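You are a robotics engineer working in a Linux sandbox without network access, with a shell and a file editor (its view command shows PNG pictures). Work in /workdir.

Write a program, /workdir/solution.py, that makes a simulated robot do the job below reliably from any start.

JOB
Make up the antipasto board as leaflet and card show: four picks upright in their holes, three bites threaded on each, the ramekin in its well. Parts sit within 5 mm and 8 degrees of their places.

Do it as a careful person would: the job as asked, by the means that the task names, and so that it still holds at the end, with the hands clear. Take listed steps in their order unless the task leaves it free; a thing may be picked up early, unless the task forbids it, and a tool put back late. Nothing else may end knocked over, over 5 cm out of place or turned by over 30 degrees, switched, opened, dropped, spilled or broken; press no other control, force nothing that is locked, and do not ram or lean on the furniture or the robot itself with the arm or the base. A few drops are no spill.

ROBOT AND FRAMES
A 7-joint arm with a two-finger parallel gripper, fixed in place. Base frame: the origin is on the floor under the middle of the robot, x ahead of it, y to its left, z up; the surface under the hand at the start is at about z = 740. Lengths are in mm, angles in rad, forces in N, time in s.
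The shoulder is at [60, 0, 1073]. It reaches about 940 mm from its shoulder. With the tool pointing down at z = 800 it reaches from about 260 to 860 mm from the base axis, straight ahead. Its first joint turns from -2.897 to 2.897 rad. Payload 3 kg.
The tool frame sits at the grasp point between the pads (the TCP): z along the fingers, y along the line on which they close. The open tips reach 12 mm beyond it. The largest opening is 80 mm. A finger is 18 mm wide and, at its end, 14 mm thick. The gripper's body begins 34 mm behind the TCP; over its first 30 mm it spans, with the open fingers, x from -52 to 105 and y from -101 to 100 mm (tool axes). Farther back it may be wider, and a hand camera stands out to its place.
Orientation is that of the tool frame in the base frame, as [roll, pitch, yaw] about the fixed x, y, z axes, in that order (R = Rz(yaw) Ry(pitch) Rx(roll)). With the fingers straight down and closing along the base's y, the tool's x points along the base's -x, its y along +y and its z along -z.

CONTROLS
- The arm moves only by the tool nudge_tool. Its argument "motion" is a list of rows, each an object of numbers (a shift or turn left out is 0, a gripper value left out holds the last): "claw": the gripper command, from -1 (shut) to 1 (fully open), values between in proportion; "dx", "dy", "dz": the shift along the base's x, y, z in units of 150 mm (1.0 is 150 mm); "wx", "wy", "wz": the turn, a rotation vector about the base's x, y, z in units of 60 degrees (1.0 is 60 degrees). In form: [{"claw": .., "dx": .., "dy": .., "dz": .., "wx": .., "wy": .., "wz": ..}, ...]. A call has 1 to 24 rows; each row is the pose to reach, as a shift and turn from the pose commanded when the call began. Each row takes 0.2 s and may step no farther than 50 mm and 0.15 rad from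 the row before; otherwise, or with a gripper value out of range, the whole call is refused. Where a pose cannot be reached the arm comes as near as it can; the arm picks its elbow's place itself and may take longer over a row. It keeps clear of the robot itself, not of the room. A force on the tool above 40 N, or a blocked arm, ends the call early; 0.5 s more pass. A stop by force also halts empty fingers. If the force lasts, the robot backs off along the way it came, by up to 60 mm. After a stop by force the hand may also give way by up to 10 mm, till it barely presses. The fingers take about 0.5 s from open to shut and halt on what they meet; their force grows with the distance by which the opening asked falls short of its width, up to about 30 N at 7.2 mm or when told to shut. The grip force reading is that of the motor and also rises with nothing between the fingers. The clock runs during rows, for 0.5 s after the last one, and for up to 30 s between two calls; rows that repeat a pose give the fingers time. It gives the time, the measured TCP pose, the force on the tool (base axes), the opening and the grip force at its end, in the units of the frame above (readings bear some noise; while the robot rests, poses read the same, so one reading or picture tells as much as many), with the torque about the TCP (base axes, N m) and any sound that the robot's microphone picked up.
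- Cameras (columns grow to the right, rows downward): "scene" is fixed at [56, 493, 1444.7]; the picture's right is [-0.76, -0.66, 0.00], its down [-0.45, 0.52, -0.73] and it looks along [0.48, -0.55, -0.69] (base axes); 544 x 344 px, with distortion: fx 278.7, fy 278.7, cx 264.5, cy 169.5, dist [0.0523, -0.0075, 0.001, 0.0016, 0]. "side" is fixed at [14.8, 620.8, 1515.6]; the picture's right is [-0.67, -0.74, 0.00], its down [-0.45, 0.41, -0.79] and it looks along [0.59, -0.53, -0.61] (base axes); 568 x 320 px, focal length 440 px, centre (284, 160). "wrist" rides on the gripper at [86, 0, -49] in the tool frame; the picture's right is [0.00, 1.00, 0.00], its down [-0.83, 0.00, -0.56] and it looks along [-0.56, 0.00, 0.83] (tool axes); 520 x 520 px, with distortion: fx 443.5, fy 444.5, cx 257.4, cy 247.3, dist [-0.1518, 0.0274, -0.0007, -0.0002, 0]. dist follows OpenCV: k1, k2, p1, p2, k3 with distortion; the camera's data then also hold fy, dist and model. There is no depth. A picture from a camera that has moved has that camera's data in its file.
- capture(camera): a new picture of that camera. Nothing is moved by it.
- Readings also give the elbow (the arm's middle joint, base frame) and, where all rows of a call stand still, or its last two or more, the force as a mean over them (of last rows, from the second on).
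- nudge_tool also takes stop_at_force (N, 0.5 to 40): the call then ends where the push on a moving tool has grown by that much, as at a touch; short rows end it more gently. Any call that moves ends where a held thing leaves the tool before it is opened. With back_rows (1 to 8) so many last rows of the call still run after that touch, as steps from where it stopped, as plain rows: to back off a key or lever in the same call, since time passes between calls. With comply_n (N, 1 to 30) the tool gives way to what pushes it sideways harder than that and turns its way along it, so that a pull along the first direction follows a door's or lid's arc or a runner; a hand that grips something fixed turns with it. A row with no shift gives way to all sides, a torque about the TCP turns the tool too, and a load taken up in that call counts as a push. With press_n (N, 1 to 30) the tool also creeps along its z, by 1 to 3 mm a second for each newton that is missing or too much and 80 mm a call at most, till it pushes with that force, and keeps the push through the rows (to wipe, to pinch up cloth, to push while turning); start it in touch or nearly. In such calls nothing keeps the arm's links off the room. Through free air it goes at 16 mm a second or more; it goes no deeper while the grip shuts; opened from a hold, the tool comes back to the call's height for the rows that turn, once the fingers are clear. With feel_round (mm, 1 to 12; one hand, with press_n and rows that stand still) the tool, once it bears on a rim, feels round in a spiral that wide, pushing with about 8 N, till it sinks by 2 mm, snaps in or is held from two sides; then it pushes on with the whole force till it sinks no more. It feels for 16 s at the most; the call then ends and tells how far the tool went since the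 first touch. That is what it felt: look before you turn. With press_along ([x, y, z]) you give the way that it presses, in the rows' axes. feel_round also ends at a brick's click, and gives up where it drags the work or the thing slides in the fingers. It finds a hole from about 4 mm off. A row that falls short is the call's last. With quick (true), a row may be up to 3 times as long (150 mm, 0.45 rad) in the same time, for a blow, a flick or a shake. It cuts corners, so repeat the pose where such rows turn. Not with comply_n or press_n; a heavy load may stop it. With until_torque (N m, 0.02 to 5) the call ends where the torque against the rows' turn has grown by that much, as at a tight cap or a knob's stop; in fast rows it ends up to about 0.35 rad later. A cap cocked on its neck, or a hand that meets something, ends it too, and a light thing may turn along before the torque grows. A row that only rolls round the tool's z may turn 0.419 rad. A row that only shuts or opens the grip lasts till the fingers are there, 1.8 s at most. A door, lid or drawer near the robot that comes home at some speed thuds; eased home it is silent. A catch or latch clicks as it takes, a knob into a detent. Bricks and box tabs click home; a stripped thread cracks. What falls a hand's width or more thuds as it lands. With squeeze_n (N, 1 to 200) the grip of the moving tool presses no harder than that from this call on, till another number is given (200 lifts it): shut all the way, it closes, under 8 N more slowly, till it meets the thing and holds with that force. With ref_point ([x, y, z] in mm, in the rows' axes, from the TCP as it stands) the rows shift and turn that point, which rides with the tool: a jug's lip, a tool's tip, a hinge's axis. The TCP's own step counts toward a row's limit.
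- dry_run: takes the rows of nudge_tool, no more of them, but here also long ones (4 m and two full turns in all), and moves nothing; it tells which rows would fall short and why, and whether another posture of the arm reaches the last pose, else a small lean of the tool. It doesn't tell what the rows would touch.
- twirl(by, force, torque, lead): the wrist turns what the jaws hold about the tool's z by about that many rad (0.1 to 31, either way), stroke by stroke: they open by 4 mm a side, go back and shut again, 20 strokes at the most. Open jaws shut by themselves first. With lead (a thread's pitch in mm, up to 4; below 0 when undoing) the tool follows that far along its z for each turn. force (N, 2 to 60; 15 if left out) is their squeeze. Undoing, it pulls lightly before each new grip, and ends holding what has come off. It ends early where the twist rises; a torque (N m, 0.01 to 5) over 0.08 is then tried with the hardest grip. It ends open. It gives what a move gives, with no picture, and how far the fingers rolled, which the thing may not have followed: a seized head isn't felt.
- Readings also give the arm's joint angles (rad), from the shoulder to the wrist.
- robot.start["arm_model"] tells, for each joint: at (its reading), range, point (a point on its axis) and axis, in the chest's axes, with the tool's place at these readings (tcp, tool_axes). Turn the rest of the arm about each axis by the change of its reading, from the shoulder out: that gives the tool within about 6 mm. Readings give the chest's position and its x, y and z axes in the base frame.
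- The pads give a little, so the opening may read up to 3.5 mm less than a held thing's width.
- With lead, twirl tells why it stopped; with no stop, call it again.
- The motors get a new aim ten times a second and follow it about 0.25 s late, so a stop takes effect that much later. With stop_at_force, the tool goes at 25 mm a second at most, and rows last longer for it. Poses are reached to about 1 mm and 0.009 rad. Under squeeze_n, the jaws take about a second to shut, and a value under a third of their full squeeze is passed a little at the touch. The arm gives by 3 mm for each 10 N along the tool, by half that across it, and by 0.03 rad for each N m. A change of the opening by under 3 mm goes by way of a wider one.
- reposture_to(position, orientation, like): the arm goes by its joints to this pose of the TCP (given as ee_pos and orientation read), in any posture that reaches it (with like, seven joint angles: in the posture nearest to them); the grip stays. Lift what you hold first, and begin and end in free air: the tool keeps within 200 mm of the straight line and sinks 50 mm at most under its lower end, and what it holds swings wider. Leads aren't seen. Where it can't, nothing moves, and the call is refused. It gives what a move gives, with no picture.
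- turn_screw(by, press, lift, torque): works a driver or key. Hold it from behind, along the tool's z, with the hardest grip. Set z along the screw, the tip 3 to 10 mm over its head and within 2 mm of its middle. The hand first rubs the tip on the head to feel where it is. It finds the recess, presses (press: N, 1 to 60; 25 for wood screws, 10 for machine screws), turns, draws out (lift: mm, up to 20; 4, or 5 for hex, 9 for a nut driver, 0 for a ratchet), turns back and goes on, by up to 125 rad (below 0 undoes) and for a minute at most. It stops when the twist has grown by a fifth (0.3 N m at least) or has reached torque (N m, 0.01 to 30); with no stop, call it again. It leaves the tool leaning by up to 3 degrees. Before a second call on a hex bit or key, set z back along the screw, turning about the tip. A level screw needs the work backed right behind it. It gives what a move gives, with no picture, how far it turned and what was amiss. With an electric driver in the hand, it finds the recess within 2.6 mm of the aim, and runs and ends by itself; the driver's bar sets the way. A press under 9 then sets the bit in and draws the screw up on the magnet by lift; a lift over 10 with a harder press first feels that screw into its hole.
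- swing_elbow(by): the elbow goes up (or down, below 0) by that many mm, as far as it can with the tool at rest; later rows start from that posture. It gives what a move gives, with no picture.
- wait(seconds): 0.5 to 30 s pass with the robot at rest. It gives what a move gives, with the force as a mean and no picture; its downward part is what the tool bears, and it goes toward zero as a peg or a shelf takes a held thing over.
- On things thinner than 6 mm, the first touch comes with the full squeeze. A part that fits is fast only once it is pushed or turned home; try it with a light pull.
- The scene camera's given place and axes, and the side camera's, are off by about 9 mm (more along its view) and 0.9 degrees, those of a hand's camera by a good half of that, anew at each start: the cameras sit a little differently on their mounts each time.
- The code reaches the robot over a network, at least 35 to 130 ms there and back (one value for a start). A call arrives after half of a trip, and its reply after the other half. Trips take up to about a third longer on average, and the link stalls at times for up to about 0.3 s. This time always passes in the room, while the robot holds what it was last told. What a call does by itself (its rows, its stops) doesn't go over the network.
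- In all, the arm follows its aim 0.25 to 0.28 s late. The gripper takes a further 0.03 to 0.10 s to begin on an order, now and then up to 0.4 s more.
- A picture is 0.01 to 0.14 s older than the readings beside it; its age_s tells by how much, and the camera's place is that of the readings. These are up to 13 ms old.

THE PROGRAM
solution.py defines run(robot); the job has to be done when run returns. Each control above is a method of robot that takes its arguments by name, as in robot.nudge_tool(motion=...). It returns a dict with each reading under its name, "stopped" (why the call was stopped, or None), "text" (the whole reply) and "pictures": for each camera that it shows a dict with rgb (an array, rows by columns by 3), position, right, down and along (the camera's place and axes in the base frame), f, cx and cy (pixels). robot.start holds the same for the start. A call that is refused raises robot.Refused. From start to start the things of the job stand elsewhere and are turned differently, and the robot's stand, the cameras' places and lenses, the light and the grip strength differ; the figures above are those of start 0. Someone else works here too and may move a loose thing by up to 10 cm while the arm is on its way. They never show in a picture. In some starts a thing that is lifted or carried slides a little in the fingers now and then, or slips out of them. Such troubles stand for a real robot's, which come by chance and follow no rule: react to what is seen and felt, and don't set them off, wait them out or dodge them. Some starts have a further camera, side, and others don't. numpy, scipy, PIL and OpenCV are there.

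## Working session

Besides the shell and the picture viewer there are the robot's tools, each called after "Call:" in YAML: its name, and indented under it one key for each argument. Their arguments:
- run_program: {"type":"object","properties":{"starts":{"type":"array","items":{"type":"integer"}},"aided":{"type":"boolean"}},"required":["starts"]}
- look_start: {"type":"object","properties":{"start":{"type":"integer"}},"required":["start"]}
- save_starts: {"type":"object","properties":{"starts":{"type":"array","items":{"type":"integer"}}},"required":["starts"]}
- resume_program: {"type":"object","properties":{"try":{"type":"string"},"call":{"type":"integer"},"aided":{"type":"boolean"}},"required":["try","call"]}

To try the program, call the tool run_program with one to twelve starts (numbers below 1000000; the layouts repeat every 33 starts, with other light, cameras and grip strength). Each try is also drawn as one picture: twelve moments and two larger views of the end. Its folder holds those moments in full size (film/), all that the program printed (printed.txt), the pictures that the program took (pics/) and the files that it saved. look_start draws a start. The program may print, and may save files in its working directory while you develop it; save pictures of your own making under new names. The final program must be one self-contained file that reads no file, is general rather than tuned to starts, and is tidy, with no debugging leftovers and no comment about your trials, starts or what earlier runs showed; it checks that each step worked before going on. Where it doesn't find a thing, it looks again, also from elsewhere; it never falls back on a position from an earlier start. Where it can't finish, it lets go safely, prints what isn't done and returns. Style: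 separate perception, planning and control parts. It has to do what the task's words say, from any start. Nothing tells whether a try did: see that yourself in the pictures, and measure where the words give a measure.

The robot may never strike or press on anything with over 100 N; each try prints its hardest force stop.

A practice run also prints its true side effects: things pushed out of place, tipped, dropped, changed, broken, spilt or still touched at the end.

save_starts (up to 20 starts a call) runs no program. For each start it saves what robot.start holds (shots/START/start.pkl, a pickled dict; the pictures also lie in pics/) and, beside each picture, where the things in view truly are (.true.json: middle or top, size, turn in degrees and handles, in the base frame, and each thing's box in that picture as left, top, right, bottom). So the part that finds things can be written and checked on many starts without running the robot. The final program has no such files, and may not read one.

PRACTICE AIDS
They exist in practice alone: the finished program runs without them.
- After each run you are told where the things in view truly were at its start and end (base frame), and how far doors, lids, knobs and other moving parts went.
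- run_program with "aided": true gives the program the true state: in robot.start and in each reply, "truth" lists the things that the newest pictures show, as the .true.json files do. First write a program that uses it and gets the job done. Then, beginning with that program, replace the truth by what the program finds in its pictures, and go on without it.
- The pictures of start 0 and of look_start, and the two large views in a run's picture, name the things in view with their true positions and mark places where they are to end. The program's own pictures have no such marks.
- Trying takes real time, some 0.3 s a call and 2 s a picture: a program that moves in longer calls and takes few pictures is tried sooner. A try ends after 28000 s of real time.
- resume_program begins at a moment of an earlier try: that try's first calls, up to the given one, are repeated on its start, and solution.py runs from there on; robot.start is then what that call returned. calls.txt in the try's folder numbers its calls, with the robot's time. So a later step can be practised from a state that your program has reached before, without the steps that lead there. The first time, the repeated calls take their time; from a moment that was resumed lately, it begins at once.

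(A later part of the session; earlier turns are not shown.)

Call:
run_program:
  starts: [0,2,4,6,7,9,11,12,17,20,28,30]
  aided: true

```text
start 0: the program ran to its end; ended at 11 s after 11 calls; force stops 0; side effects: none; picture: runs/008_start0/film.png
truly, at the start (base frame, mm): antipasto board middle [686.0, 152.0, 756.0], turned 99.0 degrees; cocktail pick middle [638.0, 513.0, 812.0], turned -105.0 degrees; cocktail pick middle [628.0, 474.0, 812.0], turned -105.0 degrees; cocktail pick middle [617.0, 435.0, 812.0], turned -105.0 degrees; cocktail pick middle [607.0, 397.0, 812.0], turned -105.0 degrees; olive ramekin middle [791.0, 507.0, 757.0], turned 7.0 degrees; mozzarella ball middle [717.0, -271.0, 762.0], turned -9.0 degrees; cherry tomato middle [721.0, -376.0, 752.0], turned -49.0 degrees; green olive middle [523.0, -177.0, 752.0], turned -41.0 degrees; salami chunk middle [586.0, -206.0, 758.0], turned -76.0 degrees; cheese cube middle [498.0, -110.0, 750.0], turned -133.0 degrees; green olive middle [497.0, 212.0, 752.0], turned -100.0 degrees; mozzarella ball middle [826.0, -227.0, 752.0], turned -163.0 degrees; cherry tomato middle [810.0, -157.0, 752.0], turned 47.0 degrees; green olive middle [555.0, 117.0, 752.0], turned -175.0 degrees; salami chunk middle [637.0, -348.0, 748.0], turned 129.0 degrees
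truly, at the end (base frame, mm): antipasto board middle [686.0, 152.0, 756.0], turned 99.0 degrees; cocktail pick middle [638.0, 513.0, 812.0], turned -105.0 degrees; cocktail pick middle [628.0, 474.0, 812.0], turned -105.0 degrees; cocktail pick middle [617.0, 435.0, 812.0], turned -105.0 degrees; cocktail pick middle [607.0, 397.0, 812.0], turned -105.0 degrees; olive ramekin middle [791.0, 507.0, 757.0], turned 7.0 degrees; mozzarella ball middle [717.0, -271.0, 762.0], turned -9.0 degrees; cherry tomato middle [721.0, -376.0, 752.0], turned -49.0 degrees; green olive middle [523.0, -177.0, 752.0], turned -41.0 degrees; salami chunk middle [586.0, -206.0, 758.0], turned -76.0 degrees; cheese cube middle [498.0, -110.0, 750.0], turned -133.0 degrees; green olive middle [497.0, 212.0, 752.0], turned -100.0 degrees; mozzarella ball middle [826.0, -227.0, 752.0], turned -163.0 degrees; cherry tomato middle [810.0, -157.0, 752.0], turned 47.0 degrees; green olive middle [555.0, 117.0, 752.0], turned -175.0 degrees; salami chunk middle [637.0, -348.0, 748.0], turned 129.0 degrees
go t 2.2 [356.3, -267.1, 1131.6] err [-0.3  1.3  1.6] [ 0.003 -0.002 -0.003] F [0.3, 0.2, -0.5] [-0.01, -0.01, -0.02] op 80.1 0.0 None [-0.082, -0.557, -0.552, 2.365, -0.278, 1.325, 0.258]
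go t 3.3 [332.2, -292.8, 1130.1] err [-0.2  0.1  0.1] [0.003 0.001 0.005] F [0.6, -0.2, 0.6] [0.01, -0.01, -0.03] op 80.1 0.1 None [-0.131, -0.564, -0.583, 2.363, -0.297, 1.328, 0.267]
go t 5.3 [436.0, -134.1, 1127.3] err [-0.9 -0.  -2.7] [-0.004  0.     0.   ] F [-0.1, 0.4, 0.2] [0.01, 0.01, -0.01] op 80.1 0.2 None [0.127, -0.51, -0.403, 2.381, -0.197, 1.29, 0.178]
go t 7.3 [456.7, 52.7, 1130.4] err [ 0.5 -2.4  0.4] [ 0.003  0.001 -0.001] F [-0.4, -0.2, 0.1] [-0.01, -0.01, -0.03] op 80.1 0.1 None [0.382, -0.473, -0.218, 2.372, -0.096, 1.285, 0.082]
go t 9.2 [387.0, 229.2, 1129.7] err [ 1.  -2.6 -0.3] [-0.003  0.002  0.   ] F [-1.1, 0.3, -0.1] [-0.02, 0.01, 0.02] op 80.1 0.1 None [0.609, -0.463, 0.003, 2.377, 0.0, 1.279, -0.007]
go t 11.2 [243.5, 357.4, 1131.3] err [1.4 1.2 1.3] [ 0.001 -0.001  0.001] F [1.3, 0.3, 0.2] [0.01, -0.05, 0.0] op 80.1 0.0 None [0.873, -0.468, 0.194, 2.368, 0.089, 1.283, -0.082]

start 2: the program ran to its end; ended at 13 s after 12 calls; force stops 0; side effects: none; picture: runs/008_start2/film.png
truly, at the start (base frame, mm): antipasto board middle [586.0, 58.0, 756.0], turned -98.0 degrees; cocktail pick middle [525.0, 402.0, 812.0], turned -80.0 degrees; cocktail pick middle [532.0, 362.0, 812.0], turned -80.0 degrees; cocktail pick middle [539.0, 323.0, 812.0], turned -80.0 degrees; cocktail pick middle [546.0, 284.0, 812.0], turned -80.0 degrees; olive ramekin middle [663.0, 383.0, 757.0], turned 27.0 degrees; mozzarella ball middle [721.0, 152.0, 752.0], turned 94.0 degrees; cherry tomato middle [762.0, -428.0, 752.0], turned -25.0 degrees; green olive middle [467.0, -183.0, 752.0], turned -134.0 degrees; salami chunk middle [650.0, -411.0, 748.0], turned 179.0 degrees; cheese cube middle [693.0, -159.0, 760.0], turned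 25.0 degrees; green olive middle [779.0, -224.0, 752.0], turned 154.0 degrees; mozzarella ball middle [758.0, -100.0, 752.0], turned -5.0 degrees; cherry tomato middle [663.0, -477.0, 752.0], turned -32.0 degrees; green olive middle [805.0, -270.0, 752.0], turned 14.0 degrees; salami chunk middle [623.0, -243.0, 758.0], turned 108.0 degrees
truly, at the end (base frame, mm): antipasto board middle [586.0, 58.0, 756.0], turned -98.0 degrees; cocktail pick middle [525.0, 402.0, 812.0], turned -80.0 degrees; cocktail pick middle [532.0, 362.0, 812.0], turned -80.0 degrees; cocktail pick middle [539.0, 323.0, 812.0], turned -80.0 degrees; cocktail pick middle [546.0, 284.0, 812.0], turned -80.0 degrees; olive ramekin middle [663.0, 383.0, 757.0], turned 27.0 degrees; mozzarella ball middle [721.0, 152.0, 752.0], turned 94.0 degrees; cherry tomato middle [762.0, -428.0, 752.0], turned -25.0 degrees; green olive middle [467.0, -183.0, 752.0], turned -134.0 degrees; salami chunk middle [650.0, -411.0, 748.0], turned 179.0 degrees; cheese cube middle [693.0, -159.0, 760.0], turned 25.0 degrees; green olive middle [779.0, -224.0, 752.0], turned 154.0 degrees; mozzarella ball middle [758.0, -100.0, 752.0], turned -5.0 degrees; cherry tomato middle [663.0, -477.0, 752.0], turned -32.0 degrees; green olive middle [805.0, -270.0, 752.0], turned 14.0 degrees; salami chunk middle [623.0, -243.0, 758.0], turned 108.0 degrees
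go t 1.8 [459.8, -31.1, 1131.1] err [ 1.  -0.3  1.1] [-0.004 -0.001 -0.001] F [0.3, 0.5, 0.1] [0.01, -0.03, 0.02] op 79.9 0.1 None [0.045, -0.463, -0.105, 2.37, -0.051, 1.281, 0.045]
go t 3.6 [371.1, -251.7, 1130.4] err [-0.6 -1.1  0.4] [ 0.004 -0.004 -0.004] F [-0.9, -0.4, -1.8] [-0.01, 0.02, 0.0] op 79.9 0.2 None [-0.271, -0.496, -0.354, 2.372, -0.162, 1.292, 0.148]
go t 5.0 [292.3, -325.4, 1128.6] err [-0.3  0.  -1.4] [ 0.001  0.002 -0.001] F [0.8, 0.6, 0.4] [-0.02, -0.01, -0.01] op 79.9 0.1 None [-0.419, -0.518, -0.456, 2.372, -0.222, 1.302, 0.202]
go t 7.0 [415.4, -180.5, 1131.4] err [-1.2  0.7  1.4] [0.    0.004 0.003] F [-0.6, -0.5, -0.1] [0.07, 0.01, 0.04] op 79.9 0.1 None [-0.175, -0.48, -0.255, 2.37, -0.119, 1.295, 0.106]
go t 8.8 [459.7, 2.6, 1129.9] err [-0.3 -1.3 -0.1] [-0.     0.001  0.001] F [-0.8, 0.5, -0.7] [0.04, -0.02, -0.04] op 79.9 0.1 None [0.065, -0.463, -0.051, 2.377, -0.023, 1.279, 0.016]
go t 10.8 [414.6, 187.5, 1132.2] err [ 1.6 -0.7  2.2] [-0.001  0.001  0.001] F [-0.1, -0.2, -0.6] [0.02, 0.01, -0.02] op 79.9 0.1 None [0.33, -0.463, 0.134, 2.367, 0.059, 1.286, -0.059]
go t 12.8 [284.0, 328.6, 1130.5] err [-2.2 -1.3  0.5] [-0.001 -0.006  0.   ] F [-0.7, 0.4, 0.5] [0.02, 0.0, 0.02] op 79.9 0.1 None [0.578, -0.503, 0.34, 2.379, 0.159, 1.29, -0.143]

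start 4: the program ran to its end; ended at 11 s after 11 calls; force stops 0; side effects: none; picture: runs/008_start4/film.png
truly, at the start (base frame, mm): antipasto board middle [543.0, 223.0, 756.0], turned 170.0 degrees; cocktail pick middle [664.0, 549.0, 812.0], turned -111.0 degrees; cocktail pick middle [649.0, 511.0, 812.0], turned -111.0 degrees; cocktail pick middle [635.0, 474.0, 812.0], turned -111.0 degrees; cocktail pick middle [620.0, 437.0, 812.0], turned -111.0 degrees; olive ramekin middle [526.0, 470.0, 757.0], turned 163.0 degrees; mozzarella ball middle [520.0, 90.0, 752.0], turned 74.0 degrees; cherry tomato middle [589.0, 57.0, 752.0], turned 146.0 degrees; green olive middle [590.0, -294.0, 752.0], turned -141.0 degrees; salami chunk middle [516.0, -222.0, 753.0], turned 160.0 degrees; cheese cube middle [576.0, -28.0, 760.0], turned 168.0 degrees; green olive middle [720.0, 80.0, 752.0], turned 74.0 degrees; mozzarella ball middle [362.0, -105.0, 752.0], turned 83.0 degrees; cherry tomato middle [676.0, -38.0, 762.0], turned 18.0 degrees; green olive middle [756.0, -184.0, 752.0], turned -78.0 degrees; salami chunk middle [660.0, -306.0, 748.0], turned 18.0 degrees
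truly, at the end (base frame, mm): antipasto board middle [543.0, 223.0, 756.0], turned 170.0 degrees; cocktail pick middle [664.0, 549.0, 812.0], turned -111.0 degrees; cocktail pick middle [649.0, 511.0, 812.0], turned -111.0 degrees; cocktail pick middle [635.0, 474.0, 812.0], turned -111.0 degrees; cocktail pick middle [620.0, 437.0, 812.0], turned -111.0 degrees; olive ramekin middle [526.0, 470.0, 757.0], turned 163.0 degrees; mozzarella ball middle [520.0, 90.0, 752.0], turned 74.0 degrees; cherry tomato middle [589.0, 57.0, 752.0], turned 146.0 degrees; green olive middle [590.0, -294.0, 752.0], turned -141.0 degrees; salami chunk middle [516.0, -222.0, 753.0], turned 160.0 degrees; cheese cube middle [576.0, -28.0, 760.0], turned 168.0 degrees; green olive middle [720.0, 80.0, 752.0], turned 74.0 degrees; mozzarella ball middle [362.0, -105.0, 752.0], turned 83.0 degrees; cherry tomato middle [676.0, -38.0, 762.0], turned 18.0 degrees; green olive middle [756.0, -184.0, 752.0], turned -78.0 degrees; salami chunk middle [660.0, -306.0, 748.0], turned 18.0 degrees
go t 1.8 [404.3, -204.0, 1130.5] err [0.3 0.1 0.5] [ 0.001 -0.002  0.002] F [0.4, 1.4, -0.3] [0.02, -0.02, -0.02] op 80.1 0.1 None [0.243, -0.599, -0.649, 2.361, -0.346, 1.342, 0.314]
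go t 2.8 [384.2, -234.9, 1130.5] err [ 0.4 -0.1  0.5] [-0.001 -0.    -0.002] F [0.2, 0.0, -0.9] [-0.01, 0.0, 0.01] op 80.1 0.1 None [0.183, -0.613, -0.674, 2.36, -0.363, 1.349, 0.335]
go t 4.8 [455.4, -59.2, 1129.5] err [-0.3 -0.4 -0.5] [-0.001 -0.003 -0.001] F [0.2, -0.4, -0.5] [0.02, -0.02, 0.01] op 80.1 0.0 None [0.443, -0.536, -0.503, 2.37, -0.251, 1.307, 0.229]
go t 6.9 [438.1, 130.4, 1129.6] err [ 0.  -0.2 -0.4] [ 0.002 -0.     0.002] F [-0.7, 0.1, 0.0] [-0.01, -0.04, 0.01] op 80.1 0.1 None [0.696, -0.489, -0.314, 2.375, -0.147, 1.286, 0.129]
go t 8.8 [335.6, 290.5, 1130.0] err [0.5 0.1 0. ] [ 0.    -0.001 -0.001] F [0.3, 0.4, 0.1] [0.01, 0.0, 0.0] op 80.1 0.1 None [0.941, -0.464, -0.112, 2.374, -0.051, 1.279, 0.045]
go t 10.8 [169.1, 384.5, 1130.4] err [-0.8 -0.1  0.4] [0.    0.004 0.001] F [0.1, 0.6, 1.0] [0.03, 0.01, -0.02] op 80.1 0.0 None [1.189, -0.466, 0.091, 2.375, 0.044, 1.279, -0.038]

start 6: the program ran to its end; ended at 11 s after 11 calls; force stops 0; side effects: none; picture: runs/008_start6/film.png
truly, at the start (base frame, mm): antipasto board middle [283.0, 508.0, 756.0], turned 51.0 degrees; cocktail pick middle [-54.0, 788.0, 812.0], turned -15.0 degrees; cocktail pick middle [-15.0, 778.0, 812.0], turned -15.0 degrees; cocktail pick middle [23.0, 767.0, 812.0], turned -15.0 degrees; cocktail pick middle [62.0, 757.0, 812.0], turned -15.0 degrees; olive ramekin middle [266.0, 726.0, 757.0], turned 127.0 degrees; mozzarella ball middle [210.0, 789.0, 752.0], turned -111.0 degrees; cherry tomato middle [724.0, 419.0, 752.0], turned 84.0 degrees; green olive middle [663.0, 531.0, 750.0], turned 121.0 degrees; salami chunk middle [412.0, 235.0, 748.0], turned -88.0 degrees; cheese cube middle [345.0, 372.0, 750.0], turned -109.0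 degrees; green olive middle [446.0, 344.0, 752.0], turned -20.0 degrees; mozzarella ball middle [497.0, 206.0, 752.0], turned 113.0 degrees; cherry tomato middle [506.0, 532.0, 762.0], turned -119.0 degrees; green olive middle [687.0, 315.0, 752.0], turned -38.0 degrees; salami chunk middle [584.0, 535.0, 758.0], turned -149.0 degrees
truly, at the end (base frame, mm): antipasto board middle [283.0, 508.0, 756.0], turned 51.0 degrees; cocktail pick middle [-54.0, 788.0, 812.0], turned -15.0 degrees; cocktail pick middle [-15.0, 778.0, 812.0], turned -15.0 degrees; cocktail pick middle [23.0, 767.0, 812.0], turned -15.0 degrees; cocktail pick middle [62.0, 757.0, 812.0], turned -15.0 degrees; olive ramekin middle [266.0, 726.0, 757.0], turned 127.0 degrees; mozzarella ball middle [210.0, 789.0, 752.0], turned -111.0 degrees; cherry tomato middle [724.0, 419.0, 752.0], turned 84.0 degrees; green olive middle [663.0, 531.0, 750.0], turned 121.0 degrees; salami chunk middle [412.0, 235.0, 748.0], turned -88.0 degrees; cheese cube middle [345.0, 372.0, 750.0], turned -109.0 degrees; green olive middle [446.0, 344.0, 752.0], turned -20.0 degrees; mozzarella ball middle [497.0, 206.0, 752.0], turned 113.0 degrees; cherry tomato middle [506.0, 532.0, 762.0], turned -119.0 degrees; green olive middle [687.0, 315.0, 752.0], turned -38.0 degrees; salami chunk middle [584.0, 535.0, 758.0], turned -149.0 degrees
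go t 1.4 [453.6, 67.5, 1130.4] err [-0.7  0.4  0.4] [-0.003 -0.002 -0.002] F [0.0, 0.6, -0.1] [0.02, 0.02, 0.02] op 80.0 0.0 None [0.185, -0.464, -0.01, 2.377, -0.009, 1.278, 0.012]
go t 2.4 [458.3, 39.1, 1130.4] err [0.2 0.3 0.4] [ 0.004 -0.003 -0.002] F [0.5, 0.2, -0.8] [0.04, 0.01, 0.0] op 80.0 0.1 None [0.148, -0.463, -0.045, 2.375, -0.016, 1.276, 0.017]
go t 4.2 [394.7, 218.0, 1130.1] err [-0.5 -0.3  0.1] [-0.     0.001  0.   ] F [-0.7, -0.6, 0.2] [0.0, 0.01, -0.03] op 80.0 0.1 None [0.387, -0.469, 0.164, 2.375, 0.075, 1.281, -0.068]
go t 6.1 [254.8, 348.6, 1129.5] err [-1.7  0.2 -0.5] [ 0.001 -0.002  0.001] F [0.5, 0.1, 0.5] [-0.01, 0.04, -0.03] op 80.0 0.0 None [0.634, -0.501, 0.367, 2.375, 0.173, 1.292, -0.154]
go t 7.9 [73.0, 400.1, 1129.1] err [-0.5  0.3 -0.9] [-0.001  0.002  0.   ] F [-0.3, 0.2, 0.8] [-0.01, 0.02, 0.01] op 80.0 0.1 None [0.89, -0.55, 0.548, 2.367, 0.278, 1.318, -0.251]
go t 11.4 [-113.2, 359.8, 1130.1] err [-0.5 -1.   0.1] [ 0.003  0.001 -0.004] F [-0.5, -1.0, 1.1] [0.0, 0.05, -0.01] op 80.0 0.0 None [2.395, -0.494, -0.323, 2.377, -0.154, 1.286, 0.143]

start 7: the program ran to its end; ended at 12 s after 11 calls; force stops 0; side effects: none; picture: runs/008_start7/film.png
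truly, at the start (base frame, mm): antipasto board middle [604.0, 158.0, 756.0], turned -96.0 degrees; cocktail pick middle [453.0, 425.0, 812.0], turned -78.0 degrees; cocktail pick middle [461.0, 385.0, 812.0], turned -78.0 degrees; cocktail pick middle [470.0, 346.0, 812.0], turned -78.0 degrees; cocktail pick middle [478.0, 307.0, 812.0], turned -78.0 degrees; olive ramekin middle [621.0, 499.0, 757.0], turned -70.0 degrees; mozzarella ball middle [459.0, 109.0, 752.0], turned 62.0 degrees; cherry tomato middle [626.0, -239.0, 762.0], turned 163.0 degrees; green olive middle [379.0, -70.0, 752.0], turned -97.0 degrees; salami chunk middle [541.0, -299.0, 748.0], turned 147.0 degrees; cheese cube middle [485.0, -279.0, 750.0], turned 71.0 degrees; green olive middle [508.0, -182.0, 750.0], turned 100.0 degrees; mozzarella ball middle [535.0, -103.0, 762.0], turned -22.0 degrees; cherry tomato middle [760.0, -272.0, 752.0], turned -44.0 degrees; green olive middle [562.0, -237.0, 762.0], turned 129.0 degrees; salami chunk middle [403.0, -292.0, 748.0], turned 59.0 degrees
truly, at the end (base frame, mm): antipasto board middle [604.0, 158.0, 756.0], turned -96.0 degrees; cocktail pick middle [453.0, 425.0, 812.0], turned -78.0 degrees; cocktail pick middle [461.0, 385.0, 812.0], turned -78.0 degrees; cocktail pick middle [470.0, 346.0, 812.0], turned -78.0 degrees; cocktail pick middle [478.0, 307.0, 812.0], turned -78.0 degrees; olive ramekin middle [621.0, 499.0, 757.0], turned -70.0 degrees; mozzarella ball middle [459.0, 109.0, 752.0], turned 62.0 degrees; cherry tomato middle [626.0, -239.0, 762.0], turned 163.0 degrees; green olive middle [379.0, -70.0, 752.0], turned -97.0 degrees; salami chunk middle [541.0, -299.0, 748.0], turned 147.0 degrees; cheese cube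 middle [485.0, -279.0, 750.0], turned 71.0 degrees; green olive middle [508.0, -182.0, 750.0], turned 100.0 degrees; mozzarella ball middle [535.0, -103.0, 762.0], turned -22.0 degrees; cherry tomato middle [760.0, -272.0, 752.0], turned -44.0 degrees; green olive middle [562.0, -237.0, 762.0], turned 129.0 degrees; salami chunk middle [403.0, -292.0, 748.0], turned 59.0 degrees
go t 1.8 [446.0, -101.0, 1128.5] err [-0.8  0.9 -1.5] [-0.002 -0.004 -0.001] F [-0.1, 0.1, -0.6] [0.0, 0.0, 0.02] op 79.9 0.0 None [0.058, -0.487, -0.271, 2.382, -0.127, 1.279, 0.117]
go t 3.8 [345.3, -282.7, 1129.2] err [ 0.2 -2.1 -0.8] [-0.001 -0.003  0.001] F [-0.4, -0.4, 0.6] [0.0, -0.03, 0.01] op 79.9 0.0 None [-0.206, -0.525, -0.49, 2.368, -0.239, 1.302, 0.215]
go t 5.7 [443.4, -118.6, 1130.3] err [ 1.  -1.4  0.3] [-0.002 -0.002  0.006] F [0.1, -0.7, 0.3] [-0.02, 0.0, -0.02] op 79.9 0.1 None [0.031, -0.48, -0.286, 2.37, -0.134, 1.285, 0.113]
go t 7.7 [452.6, 73.2, 1131.7] err [-0.7  0.5  1.7] [ 0.001  0.004 -0.001] F [0.0, 0.7, -0.2] [0.03, 0.02, 0.02] op 79.9 0.1 None [0.291, -0.464, -0.094, 2.37, -0.04, 1.288, 0.04]
go t 9.6 [374.4, 244.7, 1130.5] err [-0.9 -1.4  0.5] [-0.001  0.002 -0.003] F [0.1, 0.5, 0.2] [0.02, -0.04, 0.01] op 79.9 0.1 None [0.524, -0.469, 0.119, 2.377, 0.054, 1.285, -0.049]
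go t 11.4 [223.8, 364.2, 1130.9] err [-2.3  0.3  0.9] [ 0.002 -0.003 -0.001] F [0.6, -0.5, 0.2] [0.02, 0.01, 0.03] op 79.9 0.1 None [0.766, -0.496, 0.328, 2.375, 0.154, 1.29, -0.134]

start 9: the program ran to its end; ended at 12 s after 11 calls; force stops 0; side effects: none; picture: runs/008_start9/film.png
truly, at the start (base frame, mm): antipasto board middle [364.0, 512.0, 756.0], turned 43.0 degrees; cocktail pick middle [182.0, 744.0, 812.0], turned -29.0 degrees; cocktail pick middle [217.0, 725.0, 812.0], turned -29.0 degrees; cocktail pick middle [252.0, 706.0, 812.0], turned -29.0 degrees; cocktail pick middle [287.0, 686.0, 812.0], turned -29.0 degrees; olive ramekin middle [425.0, 778.0, 757.0], turned 155.0 degrees; mozzarella ball middle [549.0, 169.0, 752.0], turned -59.0 degrees; cherry tomato middle [524.0, 264.0, 752.0], turned -58.0 degrees; green olive middle [663.0, 424.0, 762.0], turned 89.0 degrees; salami chunk middle [468.0, 369.0, 748.0], turned 46.0 degrees; cheese cube middle [615.0, 374.0, 760.0], turned -1.0 degrees; green olive middle [519.0, 514.0, 752.0], turned -70.0 degrees; mozzarella ball middle [734.0, 232.0, 752.0], turned -174.0 degrees; cherry tomato middle [597.0, 251.0, 752.0], turned 106.0 degrees; green olive middle [587.0, 512.0, 750.0], turned 41.0 degrees; salami chunk middle [836.0, 227.0, 748.0], turned 62.0 degrees
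truly, at the end (base frame, mm): antipasto board middle [364.0, 512.0, 756.0], turned 43.0 degrees; cocktail pick middle [182.0, 744.0, 812.0], turned -29.0 degrees; cocktail pick middle [217.0, 725.0, 812.0], turned -29.0 degrees; cocktail pick middle [252.0, 706.0, 812.0], turned -29.0 degrees; cocktail pick middle [287.0, 686.0, 812.0], turned -29.0 degrees; olive ramekin middle [425.0, 778.0, 757.0], turned 155.0 degrees; mozzarella ball middle [549.0, 169.0, 752.0], turned -59.0 degrees; cherry tomato middle [524.0, 264.0, 752.0], turned -58.0 degrees; green olive middle [663.0, 424.0, 762.0], turned 89.0 degrees; salami chunk middle [468.0, 369.0, 748.0], turned 46.0 degrees; cheese cube middle [615.0, 374.0, 760.0], turned -1.0 degrees; green olive middle [519.0, 514.0, 752.0], turned -70.0 degrees; mozzarella ball middle [734.0, 232.0, 752.0], turned -174.0 degrees; cherry tomato middle [597.0, 251.0, 752.0], turned 106.0 degrees; green olive middle [587.0, 512.0, 750.0], turned 41.0 degrees; salami chunk middle [836.0, 227.0, 748.0], turned 62.0 degrees
go t 1.8 [422.6, 170.9, 1130.1] err [0.9 0.1 0.1] [-0.     0.002  0.005] F [-0.1, 0.5, 0.2] [-0.01, 0.04, -0.01] op 80.2 0.0 None [0.464, -0.459, -0.021, 2.372, -0.01, 1.279, 0.003]
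go t 3.8 [459.5, -11.0, 1128.8] err [-0.4 -1.  -1.2] [ 0.    -0.001 -0.003] F [0.7, -0.5, 0.0] [-0.03, 0.02, 0.01] op 80.2 0.0 None [0.211, -0.473, -0.206, 2.379, -0.094, 1.279, 0.086]
go t 5.6 [419.7, 174.6, 1129.8] err [ 0.4 -1.2 -0.2] [0.001 0.    0.001] F [-0.9, 0.2, 0.3] [0.05, 0.01, -0.03] op 80.2 0.0 None [0.468, -0.461, -0.012, 2.375, -0.007, 1.279, 0.003]
go t 7.5 [297.2, 322.0, 1129.3] err [-0.3  0.2 -0.7] [-0.002 -0.004  0.003] F [-0.7, 0.7, -0.2] [0.03, -0.03, 0.0] op 80.2 0.0 None [0.703, -0.473, 0.204, 2.377, 0.089, 1.278, -0.082]
go t 9.4 [122.3, 396.1, 1130.3] err [0.2 0.9 0.3] [-0.001 -0.001  0.003] F [0.0, -0.7, -0.8] [0.0, 0.01, -0.02] op 80.2 0.1 None [0.969, -0.499, 0.384, 2.368, 0.18, 1.295, -0.168]
go t 11.9 [-67.6, 377.9, 1130.4] err [-0.2 -1.3  0.4] [-0.002 -0.004  0.002] F [0.1, 0.0, 0.8] [-0.01, 0.02, 0.04] op 80.2 0.0 None [1.587, -0.483, 0.269, 2.375, 0.12, 1.29, -0.112]

start 11: the program ran to its end; ended at 16 s after 13 calls; force stops 0; side effects: none; picture: runs/008_start11/film.png
truly, at the start (base frame, mm): antipasto board middle [574.0, 127.0, 756.0], turned -6.0 degrees; cocktail pick middle [687.0, 456.0, 812.0], turned -75.0 degrees; cocktail pick middle [698.0, 417.0, 812.0], turned -75.0 degrees; cocktail pick middle [709.0, 379.0, 812.0], turned -75.0 degrees; cocktail pick middle [719.0, 340.0, 812.0], turned -75.0 degrees; olive ramekin middle [489.0, 347.0, 757.0], turned -136.0 degrees; mozzarella ball middle [753.0, -297.0, 752.0], turned 160.0 degrees; cherry tomato middle [599.0, -313.0, 752.0], turned -4.0 degrees; green olive middle [419.0, -201.0, 752.0], turned -68.0 degrees; salami chunk middle [681.0, -87.0, 758.0], turned 43.0 degrees; cheese cube middle [474.0, -127.0, 750.0], turned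 174.0 degrees; green olive middle [760.0, -232.0, 752.0], turned 134.0 degrees; mozzarella ball middle [755.0, -173.0, 752.0], turned 100.0 degrees; cherry tomato middle [628.0, -94.0, 762.0], turned 81.0 degrees; green olive middle [465.0, -310.0, 752.0], turned 4.0 degrees; salami chunk middle [601.0, -262.0, 758.0], turned -117.0 degrees
truly, at the end (base frame, mm): antipasto board middle [574.0, 127.0, 756.0], turned -6.0 degrees; cocktail pick middle [687.0, 456.0, 812.0], turned -75.0 degrees; cocktail pick middle [698.0, 417.0, 812.0], turned -75.0 degrees; cocktail pick middle [709.0, 379.0, 812.0], turned -75.0 degrees; cocktail pick middle [719.0, 340.0, 812.0], turned -75.0 degrees; olive ramekin middle [489.0, 347.0, 757.0], turned -136.0 degrees; mozzarella ball middle [753.0, -297.0, 752.0], turned 160.0 degrees; cherry tomato middle [599.0, -313.0, 752.0], turned -4.0 degrees; green olive middle [419.0, -201.0, 752.0], turned -68.0 degrees; salami chunk middle [681.0, -87.0, 758.0], turned 43.0 degrees; cheese cube middle [474.0, -127.0, 750.0], turned 174.0 degrees; green olive middle [760.0, -232.0, 752.0], turned 134.0 degrees; mozzarella ball middle [755.0, -173.0, 752.0], turned 100.0 degrees; cherry tomato middle [628.0, -94.0, 762.0], turned 81.0 degrees; green olive middle [465.0, -310.0, 752.0], turned 4.0 degrees; salami chunk middle [601.0, -262.0, 758.0], turned -117.0 degrees
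go t 2.4 [309.4, 311.7, 1128.5] err [ 0.4 -1.4 -1.5] [-0.    -0.    -0.001] F [-0.7, 0.3, -0.4] [-0.01, 0.03, 0.01] op 80.1 0.2 None [0.941, -0.464, -0.038, 2.381, -0.017, 1.274, 0.016]
go t 4.3 [440.3, 117.5, 1129.5] err [-2.  -0.3 -0.5] [ 0.006  0.001 -0.005] F [-0.2, -0.1, -0.3] [-0.02, -0.01, 0.01] op 80.1 0.0 None [0.637, -0.49, -0.291, 2.381, -0.133, 1.285, 0.126]
go t 6.3 [442.4, -120.5, 1129.7] err [ 0.4 -1.9 -0.3] [-0.     0.001  0.002] F [-0.6, -0.1, -0.7] [-0.01, 0.02, -0.07] op 80.1 0.1 None [0.337, -0.546, -0.545, 2.365, -0.272, 1.318, 0.243]
go t 8.3 [331.7, -291.9, 1130.2] err [-1.8 -0.1  0.2] [0.    0.003 0.001] F [-0.4, 0.5, 1.1] [0.0, 0.02, 0.01] op 80.1 0.1 None [0.03, -0.632, -0.703, 2.358, -0.389, 1.367, 0.351]
go t 10.2 [436.6, -132.9, 1131.9] err [-0.8 -0.3  1.9] [ 0.004  0.001 -0.001] F [-0.8, 0.0, -0.4] [0.01, 0.0, -0.02] op 80.1 0.0 None [0.321, -0.557, -0.559, 2.361, -0.279, 1.328, 0.255]
go t 12.1 [455.4, 56.2, 1130.5] err [-0.6 -0.5  0.5] [-0.001 -0.    -0.003] F [0.3, -1.0, -0.4] [0.03, 0.02, 0.02] op 80.1 0.0 None [0.567, -0.499, -0.367, 2.372, -0.173, 1.297, 0.159]
go t 14.2 [382.6, 234.5, 1129.2] err [-2.4  1.4 -0.8] [ 0.    -0.003 -0.003] F [0.7, -0.3, 0.3] [0.02, 0.01, 0.02] op 80.1 0.0 None [0.817, -0.473, -0.162, 2.382, -0.077, 1.278, 0.079]
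go t 16.1 [237.8, 358.7, 1129.3] err [-2.8  1.8 -0.7] [-0.001  0.002 -0.003] F [-0.4, -0.7, 0.2] [0.0, 0.02, -0.01] op 80.1 0.1 None [1.072, -0.459, 0.033, 2.374, 0.017, 1.279, -0.003]

start 12: the program ran to its end; ended at 12 s after 11 calls; force stops 0; side effects: none; picture: runs/008_start12/film.png
truly, at the start (base frame, mm): antipasto board middle [583.0, -232.0, 756.0], turned 142.0 degrees; cocktail pick middle [891.0, -191.0, 812.0], turned -153.0 degrees; cocktail pick middle [856.0, -209.0, 812.0], turned -153.0 degrees; cocktail pick middle [820.0, -227.0, 812.0], turned -153.0 degrees; cocktail pick middle [784.0, -245.0, 812.0], turned -153.0 degrees; olive ramekin middle [641.0, 24.0, 757.0], turned 99.0 degrees; mozzarella ball middle [538.0, -360.0, 752.0], turned 67.0 degrees; cherry tomato middle [214.0, -463.0, 752.0], turned 57.0 degrees; green olive middle [502.0, -496.0, 752.0], turned 55.0 degrees; salami chunk middle [368.0, -305.0, 748.0], turned -69.0 degrees; cheese cube middle [397.0, -509.0, 760.0], turned -140.0 degrees; green olive middle [260.0, -743.0, 752.0], turned -83.0 degrees; mozzarella ball middle [242.0, -687.0, 752.0], turned 54.0 degrees; cherry tomato middle [501.0, -406.0, 752.0], turned 37.0 degrees; green olive middle [411.0, -586.0, 762.0], turned -63.0 degrees; salami chunk middle [483.0, -637.0, 754.0], turned -86.0 degrees
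truly, at the end (base frame, mm): antipasto board middle [583.0, -232.0, 756.0], turned 142.0 degrees; cocktail pick middle [891.0, -191.0, 812.0], turned -153.0 degrees; cocktail pick middle [856.0, -209.0, 812.0], turned -153.0 degrees; cocktail pick middle [820.0, -227.0, 812.0], turned -153.0 degrees; cocktail pick middle [784.0, -245.0, 812.0], turned -153.0 degrees; olive ramekin middle [641.0, 24.0, 757.0], turned 99.0 degrees; mozzarella ball middle [538.0, -360.0, 752.0], turned 67.0 degrees; cherry tomato middle [214.0, -463.0, 752.0], turned 57.0 degrees; green olive middle [502.0, -496.0, 752.0], turned 55.0 degrees; salami chunk middle [368.0, -305.0, 748.0], turned -69.0 degrees; cheese cube middle [397.0, -509.0, 760.0], turned -140.0 degrees; green olive middle [260.0, -743.0, 752.0], turned -83.0 degrees; mozzarella ball middle [242.0, -687.0, 752.0], turned 54.0 degrees; cherry tomato middle [501.0, -406.0, 752.0], turned 37.0 degrees; green olive middle [411.0, -586.0, 762.0], turned -63.0 degrees; salami chunk middle [483.0, -637.0, 754.0], turned -86.0 degrees
go t 2.8 [210.7, -370.4, 1129.9] err [ 0.9  0.5 -0.1] [-0.    -0.002 -0.002] F [0.3, -0.2, 0.5] [-0.02, -0.02, 0.03] op 79.9 0.0 None [-1.374, -0.469, 0.162, 2.375, 0.075, 1.279, -0.066]
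go t 4.2 [97.0, -397.5, 1131.0] err [-0.3  0.8  1. ] [-0.    -0.006  0.003] F [0.3, 0.4, 0.1] [-0.03, -0.02, -0.01] op 79.9 0.1 None [-1.527, -0.466, 0.04, 2.377, 0.024, 1.279, -0.023]
go t 6.0 [276.3, -336.5, 1129.3] err [-0.7 -0.4 -0.7] [ 0.002 -0.001 -0.005] F [-0.3, -0.4, -0.4] [0.04, -0.02, -0.02] op 79.9 0.0 None [-1.269, -0.475, 0.232, 2.375, 0.108, 1.281, -0.096]
go t 7.9 [406.5, -196.2, 1130.6] err [-1.1  1.7  0.6] [-0.003  0.003 -0.004] F [-0.7, 0.1, -0.6] [0.03, -0.01, -0.02] op 79.9 0.0 None [-1.035, -0.524, 0.443, 2.374, 0.215, 1.306, -0.19]
go t 9.8 [458.1, -12.5, 1130.9] err [-1.6  2.5  0.9] [-0.002 -0.001  0.001] F [0.2, -0.5, -0.3] [0.0, 0.0, -0.01] op 79.9 0.1 None [-0.768, -0.59, 0.616, 2.367, 0.325, 1.337, -0.291]
go t 11.6 [421.2, 171.3, 1130.4] err [-0.3  0.   0.4] [-0.005 -0.    -0.001] F [-0.3, 0.0, 0.2] [0.01, 0.01, 0.01] op 79.9 0.1 None [-0.494, -0.677, 0.766, 2.351, 0.438, 1.388, -0.4]

start 17: the program ran to its end; ended at 10 s after 11 calls; force stops 0; side effects: none; picture: runs/008_start17/film.png
truly, at the start (base frame, mm): antipasto board middle [706.0, 151.0, 756.0], turned -91.0 degrees; cocktail pick middle [697.0, 502.0, 812.0], turned -64.0 degrees; cocktail pick middle [714.0, 466.0, 812.0], turned -64.0 degrees; cocktail pick middle [732.0, 430.0, 812.0], turned -64.0 degrees; cocktail pick middle [750.0, 394.0, 812.0], turned -64.0 degrees; olive ramekin middle [444.0, 363.0, 757.0], turned 15.0 degrees; mozzarella ball middle [861.0, -315.0, 752.0], turned -41.0 degrees; cherry tomato middle [711.0, -49.0, 762.0], turned -25.0 degrees; green olive middle [759.0, -350.0, 752.0], turned 49.0 degrees; salami chunk middle [814.0, 186.0, 748.0], turned -130.0 degrees; cheese cube middle [854.0, -180.0,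 750.0], turned -160.0 degrees; green olive middle [564.0, 7.0, 752.0], turned 130.0 degrees; mozzarella ball middle [780.0, -237.0, 762.0], turned -91.0 degrees; cherry tomato middle [725.0, -185.0, 762.0], turned -172.0 degrees; green olive middle [598.0, -330.0, 752.0], turned -51.0 degrees; salami chunk middle [482.0, 45.0, 748.0], turned -66.0 degrees
truly, at the end (base frame, mm): antipasto board middle [706.0, 151.0, 756.0], turned -91.0 degrees; cocktail pick middle [697.0, 502.0, 812.0], turned -64.0 degrees; cocktail pick middle [714.0, 466.0, 812.0], turned -64.0 degrees; cocktail pick middle [732.0, 430.0, 812.0], turned -64.0 degrees; cocktail pick middle [750.0, 394.0, 812.0], turned -64.0 degrees; olive ramekin middle [444.0, 363.0, 757.0], turned 15.0 degrees; mozzarella ball middle [861.0, -315.0, 752.0], turned -41.0 degrees; cherry tomato middle [711.0, -49.0, 762.0], turned -25.0 degrees; green olive middle [759.0, -350.0, 752.0], turned 49.0 degrees; salami chunk middle [814.0, 186.0, 748.0], turned -130.0 degrees; cheese cube middle [854.0, -180.0, 750.0], turned -160.0 degrees; green olive middle [564.0, 7.0, 752.0], turned 130.0 degrees; mozzarella ball middle [780.0, -237.0, 762.0], turned -91.0 degrees; cherry tomato middle [725.0, -185.0, 762.0], turned -172.0 degrees; green olive middle [598.0, -330.0, 752.0], turned -51.0 degrees; salami chunk middle [482.0, 45.0, 748.0], turned -66.0 degrees
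go t 1.8 [399.9, -209.2, 1129.7] err [-0.6  0.7 -0.3] [-0.002  0.004  0.003] F [-0.3, -0.5, 0.1] [0.0, 0.0, -0.02] op 79.9 0.1 None [-0.087, -0.506, -0.398, 2.372, -0.194, 1.3, 0.175]
go t 3.2 [328.6, -295.8, 1130.3] err [-1.2 -0.5  0.3] [ 0.004 -0.001 -0.   ] F [-0.5, 0.8, 0.1] [0.01, -0.03, 0.01] op 79.9 0.0 None [-0.243, -0.536, -0.503, 2.368, -0.246, 1.314, 0.222]
go t 5.0 [435.1, -136.7, 1130.5] err [-0.6  0.6  0.5] [-0.003  0.002  0.003] F [0.0, 0.6, 0.2] [0.0, -0.04, -0.01] op 79.9 0.0 None [0.019, -0.49, -0.314, 2.374, -0.152, 1.293, 0.134]
go t 6.8 [458.4, 52.0, 1128.2] err [ 1.8  0.3 -1.8] [-0.006  0.     0.   ] F [-0.1, -0.2, 0.7] [-0.01, 0.0, 0.03] op 79.9 0.1 None [0.25, -0.457, -0.103, 2.374, -0.051, 1.274, 0.045]
go t 8.6 [387.2, 228.9, 1130.1] err [-0.7 -0.1  0.1] [0.002 0.    0.003] F [0.4, -0.7, -0.6] [-0.02, -0.01, 0.04] op 79.9 0.0 None [0.517, -0.466, 0.08, 2.377, 0.038, 1.278, -0.037]
go t 10.4 [246.0, 354.0, 1129.7] err [ 0.9 -0.6 -0.3] [ 0.001 -0.005  0.   ] F [-0.5, 0.5, -0.5] [0.05, 0.0, 0.01] op 79.9 0.0 None [0.752, -0.485, 0.29, 2.377, 0.133, 1.283, -0.122]

start 20: the program ran to its end; ended at 14 s after 12 calls; force stops 0; side effects: none; picture: runs/008_start20/film.png
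truly, at the start (base frame, mm): antipasto board middle [319.0, 434.0, 756.0], turned -165.0 degrees; cocktail pick middle [245.0, 774.0, 812.0], turned -18.0 degrees; olive ramekin middle [420.0, 678.0, 757.0], turned -43.0 degrees; mozzarella ball middle [496.0, 568.0, 752.0], turned 123.0 degrees; cherry tomato middle [756.0, 310.0, 762.0], turned -2.0 degrees; green olive middle [542.0, 323.0, 762.0], turned 128.0 degrees; salami chunk middle [433.0, 250.0, 748.0], turned -77.0 degrees; cheese cube middle [702.0, 402.0, 755.0], turned 169.0 degrees; green olive middle [532.0, 193.0, 752.0], turned -74.0 degrees; mozzarella ball middle [764.0, 178.0, 752.0], turned 79.0 degrees; cherry tomato middle [595.0, 202.0, 752.0], turned 28.0 degrees; green olive middle [646.0, 293.0, 762.0], turned -36.0 degrees; salami chunk middle [653.0, 81.0, 748.0], turned -52.0 degrees; cheese cube middle [711.0, 274.0, 760.0], turned 74.0 degrees; green olive middle [689.0, 506.0, 752.0], turned 34.0 degrees; prep board middle [624.0, 327.0, 745.0], turned -45.0 degrees
truly, at the end (base frame, mm): antipasto board middle [319.0, 434.0, 756.0], turned -165.0 degrees; cocktail pick middle [245.0, 774.0, 812.0], turned -18.0 degrees; olive ramekin middle [420.0, 678.0, 757.0], turned -43.0 degrees; mozzarella ball middle [496.0, 568.0, 752.0], turned 123.0 degrees; cherry tomato middle [756.0, 310.0, 762.0], turned -2.0 degrees; green olive middle [542.0, 323.0, 762.0], turned 128.0 degrees; salami chunk middle [433.0, 250.0, 748.0], turned -77.0 degrees; cheese cube middle [702.0, 402.0, 755.0], turned 169.0 degrees; green olive middle [532.0, 193.0, 752.0], turned -74.0 degrees; mozzarella ball middle [764.0, 178.0, 752.0], turned 79.0 degrees; cherry tomato middle [595.0, 202.0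, 752.0], turned 28.0 degrees; green olive middle [646.0, 293.0, 762.0], turned -36.0 degrees; salami chunk middle [653.0, 81.0, 748.0], turned -52.0 degrees; cheese cube middle [711.0, 274.0, 760.0], turned 74.0 degrees; green olive middle [689.0, 506.0, 752.0], turned 34.0 degrees
go t 2.5 [284.9, 330.3, 1128.8] err [-1.   0.2 -1.2] [0.002 0.001 0.003] F [-0.3, 1.3, 0.3] [0.0, 0.01, 0.01] op 80.0 0.1 None [1.037, -0.463, -0.056, 2.379, -0.024, 1.274, 0.021]
go t 4.5 [435.4, 146.4, 1128.5] err [ 2.6  1.5 -1.5] [-0.001 -0.002 -0.002] F [-0.5, 0.3, -0.9] [-0.02, -0.03, -0.01] op 80.0 0.0 None [0.726, -0.476, -0.305, 2.368, -0.143, 1.283, 0.131]
go t 6.1 [459.8, -10.9, 1129.8] err [-0.1 -0.  -0.2] [-0.002  0.002 -0.   ] F [0.2, -0.4, -0.4] [0.02, -0.01, 0.0] op 80.0 0.1 None [0.538, -0.527, -0.482, 2.368, -0.237, 1.309, 0.216]
go t 8.1 [418.8, 175.6, 1129.7] err [-0.9  0.6 -0.3] [ 0.004 -0.002  0.003] F [0.5, 0.1, -1.1] [0.02, 0.01, -0.02] op 80.0 0.1 None [0.784, -0.485, -0.283, 2.377, -0.131, 1.285, 0.119]
go t 10.1 [297.7, 321.5, 1129.4] err [-0.6  0.2 -0.6] [-0.004 -0.002  0.003] F [-0.3, -0.5, -0.4] [0.02, -0.01, -0.01] op 80.0 0.0 None [1.028, -0.463, -0.08, 2.375, -0.038, 1.279, 0.033]
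go t 12.2 [120.9, 393.8, 1127.8] err [-2.1 -1.2 -2.2] [-0.002  0.001 -0.   ] F [0.3, -0.5, 0.5] [0.05, 0.03, -0.01] op 80.0 0.1 None [1.279, -0.468, 0.12, 2.382, 0.056, 1.278, -0.045]
go t 14.2 [-67.0, 378.4, 1130.1] err [-0.4 -1.   0.1] [ 0.001 -0.006  0.001] F [-0.7, 0.4, 0.7] [0.0, 0.0, 0.0] op 80.0 0.0 None [1.567, -0.485, 0.284, 2.375, 0.127, 1.288, -0.115]

start 28: the program ran to its end; ended at 15 s after 13 calls; force stops 0; side effects: none; picture: runs/008_start28/film.png
truly, at the start (base frame, mm): antipasto board middle [548.0, 101.0, 756.0], turned 38.0 degrees; cocktail pick middle [638.0, 426.0, 812.0], turned -115.0 degrees; cocktail pick middle [621.0, 390.0, 812.0], turned -115.0 degrees; cocktail pick middle [604.0, 354.0, 812.0], turned -115.0 degrees; cocktail pick middle [587.0, 317.0, 812.0], turned -115.0 degrees; olive ramekin middle [680.0, 512.0, 757.0], turned -104.0 degrees; mozzarella ball middle [656.0, -155.0, 762.0], turned -155.0 degrees; cherry tomato middle [713.0, -176.0, 762.0], turned 119.0 degrees; green olive middle [770.0, -264.0, 752.0], turned -124.0 degrees; salami chunk middle [425.0, -99.0, 748.0], turned -172.0 degrees; cheese cube middle [508.0, -121.0, 750.0], turned -180.0 degrees; green olive middle [644.0, -214.0, 762.0], turned 102.0 degrees; mozzarella ball middle [860.0, -92.0, 752.0], turned 50.0 degrees; cherry tomato middle [607.0, -297.0, 762.0], turned 36.0 degrees; green olive middle [538.0, -313.0, 762.0], turned 146.0 degrees; salami chunk middle [683.0, -301.0, 758.0], turned 69.0 degrees
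truly, at the end (base frame, mm): antipasto board middle [548.0, 101.0, 756.0], turned 38.0 degrees; cocktail pick middle [638.0, 426.0, 812.0], turned -115.0 degrees; cocktail pick middle [621.0, 390.0, 812.0], turned -115.0 degrees; cocktail pick middle [604.0, 354.0, 812.0], turned -115.0 degrees; cocktail pick middle [587.0, 317.0, 812.0], turned -115.0 degrees; olive ramekin middle [680.0, 512.0, 757.0], turned -104.0 degrees; mozzarella ball middle [656.0, -155.0, 762.0], turned -155.0 degrees; cherry tomato middle [713.0, -176.0, 762.0], turned 119.0 degrees; green olive middle [770.0, -264.0, 752.0], turned -124.0 degrees; salami chunk middle [425.0, -99.0, 748.0], turned -172.0 degrees; cheese cube middle [508.0, -121.0, 750.0], turned -180.0 degrees; green olive middle [644.0, -214.0, 762.0], turned 102.0 degrees; mozzarella ball middle [860.0, -92.0, 752.0], turned 50.0 degrees; cherry tomato middle [607.0, -297.0, 762.0], turned 36.0 degrees; green olive middle [538.0, -313.0, 762.0], turned 146.0 degrees; salami chunk middle [683.0, -301.0, 758.0], turned 69.0 degrees
go t 2.0 [398.7, 210.1, 1130.1] err [-0.3 -2.3  0.1] [ 0.003 -0.    -0.003] F [0.0, -0.9, -0.3] [0.04, 0.0, -0.02] op 80.0 0.0 None [0.616, -0.469, -0.054, 2.381, -0.021, 1.276, 0.017]
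go t 3.9 [461.5, -18.1, 1129.4] err [ 1.8 -2.  -0.6] [ 0.007  0.002 -0.004] F [-0.9, 0.5, 0.6] [-0.01, -0.03, -0.03] op 80.0 0.1 None [0.314, -0.478, -0.314, 2.367, -0.136, 1.288, 0.122]
go t 5.9 [379.5, -239.4, 1131.8] err [-1.3 -0.4  1.8] [ 0.001  0.003 -0.002] F [-0.2, 0.3, -0.1] [0.02, 0.01, -0.04] op 80.0 0.1 None [-0.002, -0.55, -0.541, 2.363, -0.272, 1.326, 0.248]
go t 7.3 [320.4, -300.5, 1129.5] err [-1.8  1.6 -0.5] [ 0.002 -0.001 -0.001] F [0.7, 0.1, -0.1] [-0.02, 0.03, 0.0] op 80.0 0.0 None [-0.133, -0.586, -0.607, 2.37, -0.318, 1.333, 0.291]
go t 9.3 [431.0, -145.2, 1130.8] err [-1.1  1.6  0.8] [-0.     0.004 -0.001] F [-0.2, 0.2, 0.5] [0.02, -0.02, -0.01] op 80.0 0.0 None [0.138, -0.518, -0.435, 2.37, -0.211, 1.311, 0.197]
go t 11.2 [455.6, 43.0, 1130.9] err [-2.2  1.4  0.9] [-0.004  0.002  0.003] F [-0.2, 0.6, 0.0] [0.02, 0.0, 0.02] op 80.0 0.0 None [0.391, -0.483, -0.243, 2.375, -0.115, 1.29, 0.106]
go t 13.2 [394.6, 221.1, 1131.5] err [0.9 0.5 1.5] [-0.003  0.003  0.003] F [-0.4, 0.4, -0.9] [0.0, 0.01, -0.04] op 80.0 0.1 None [0.616, -0.457, -0.028, 2.367, -0.012, 1.285, 0.009]
go t 15.2 [254.8, 350.0, 1130.4] err [0.7 0.3 0.4] [-0.003 -0.    -0.004] F [0.5, 1.7, -0.2] [-0.02, -0.01, -0.04] op 80.0 0.1 None [0.871, -0.466, 0.166, 2.372, 0.073, 1.285, -0.063]

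start 30: the program ran to its end; ended at 14 s after 12 calls; force stops 0; side effects: none; picture: runs/008_start30/film.png
truly, at the start (base frame, mm): antipasto board middle [467.0, 277.0, 756.0], turned 141.0 degrees; cocktail pick middle [616.0, 604.0, 812.0], turned -91.0 degrees; cocktail pick middle [615.0, 564.0, 812.0], turned -91.0 degrees; cocktail pick middle [614.0, 524.0, 812.0], turned -91.0 degrees; cocktail pick middle [613.0, 484.0, 812.0], turned -91.0 degrees; olive ramekin middle [735.0, 418.0, 757.0], turned 19.0 degrees; mozzarella ball middle [746.0, -253.0, 752.0], turned 89.0 degrees; cherry tomato middle [731.0, 129.0, 752.0], turned -107.0 degrees; green olive middle [627.0, -137.0, 762.0], turned 118.0 degrees; salami chunk middle [625.0, -291.0, 748.0], turned -21.0 degrees; cheese cube middle [760.0, -32.0, 750.0], turned 46.0 degrees; green olive middle [581.0, -138.0, 762.0], turned 102.0 degrees; mozzarella ball middle [478.0, -150.0, 752.0], turned 176.0 degrees; cherry tomato middle [757.0, 60.0, 752.0], turned 115.0 degrees; green olive middle [508.0, 43.0, 750.0], turned -89.0 degrees; salami chunk middle [708.0, -66.0, 758.0], turned 46.0 degrees
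truly, at the end (base frame, mm): antipasto board middle [467.0, 277.0, 756.0], turned 141.0 degrees; cocktail pick middle [616.0, 604.0, 812.0], turned -91.0 degrees; cocktail pick middle [615.0, 564.0, 812.0], turned -91.0 degrees; cocktail pick middle [614.0, 524.0, 812.0], turned -91.0 degrees; cocktail pick middle [613.0, 484.0, 812.0], turned -91.0 degrees; olive ramekin middle [735.0, 418.0, 757.0], turned 19.0 degrees; mozzarella ball middle [746.0, -253.0, 752.0], turned 89.0 degrees; cherry tomato middle [731.0, 129.0, 752.0], turned -107.0 degrees; green olive middle [627.0, -137.0, 762.0], turned 118.0 degrees; salami chunk middle [625.0, -291.0, 748.0], turned -21.0 degrees; cheese cube middle [760.0, -32.0, 750.0], turned 46.0 degrees; green olive middle [581.0, -138.0, 762.0], turned 102.0 degrees; mozzarella ball middle [478.0, -150.0, 752.0], turned 176.0 degrees; cherry tomato middle [757.0, 60.0, 752.0], turned 115.0 degrees; green olive middle [508.0, 43.0, 750.0], turned -89.0 degrees; salami chunk middle [708.0, -66.0, 758.0], turned 46.0 degrees
go t 1.8 [433.8, 141.9, 1130.1] err [-0.4  0.5  0.1] [-0.003 -0.001 -0.   ] F [0.1, -0.1, 0.4] [0.02, 0.04, 0.0] op 79.8 0.0 None [0.393, -0.463, -0.024, 2.375, -0.016, 1.279, 0.014]
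go t 4.3 [448.5, -93.6, 1130.6] err [-0.2  1.   0.6] [ 0.001 -0.003  0.   ] F [-0.5, -0.2, -0.3] [0.02, 0.01, -0.01] op 79.8 0.0 None [0.072, -0.483, -0.267, 2.374, -0.122, 1.285, 0.115]
go t 5.7 [417.3, -177.2, 1129.7] err [-0.7  1.2 -0.3] [-0.001  0.002  0.004] F [0.7, -1.0, 0.1] [-0.05, 0.04, 0.02] op 79.8 0.1 None [-0.023, -0.503, -0.375, 2.375, -0.18, 1.295, 0.162]
go t 8.3 [459.9, 7.9, 1129.9] err [-0.   0.9 -0.1] [ 0.     0.001 -0.   ] F [-0.8, -0.1, 0.1] [0.0, 0.01, 0.03] op 79.8 0.1 None [0.209, -0.468, -0.166, 2.375, -0.075, 1.281, 0.07]
go t 10.1 [410.6, 191.2, 1129.9] err [-0.9  0.3 -0.1] [0.001 0.002 0.003] F [-0.5, 0.3, -0.1] [-0.04, 0.02, 0.01] op 79.8 0.0 None [0.443, -0.464, 0.049, 2.377, 0.024, 1.279, -0.023]
go t 12.0 [282.8, 330.7, 1130.0] err [-0.8 -1.   0. ] [-0.001  0.002 -0.   ] F [0.0, -0.4, 0.6] [0.01, -0.02, 0.0] op 79.8 0.0 None [0.709, -0.478, 0.232, 2.375, 0.11, 1.286, -0.099]
go t 13.8 [104.9, 397.0, 1130.5] err [-0.3 -0.4  0.5] [ 0.001 -0.001 -0.002] F [0.9, -0.1, -0.8] [0.0, 0.0, -0.05] op 79.8 0.1 None [0.949, -0.517, 0.435, 2.372, 0.209, 1.302, -0.188]
```

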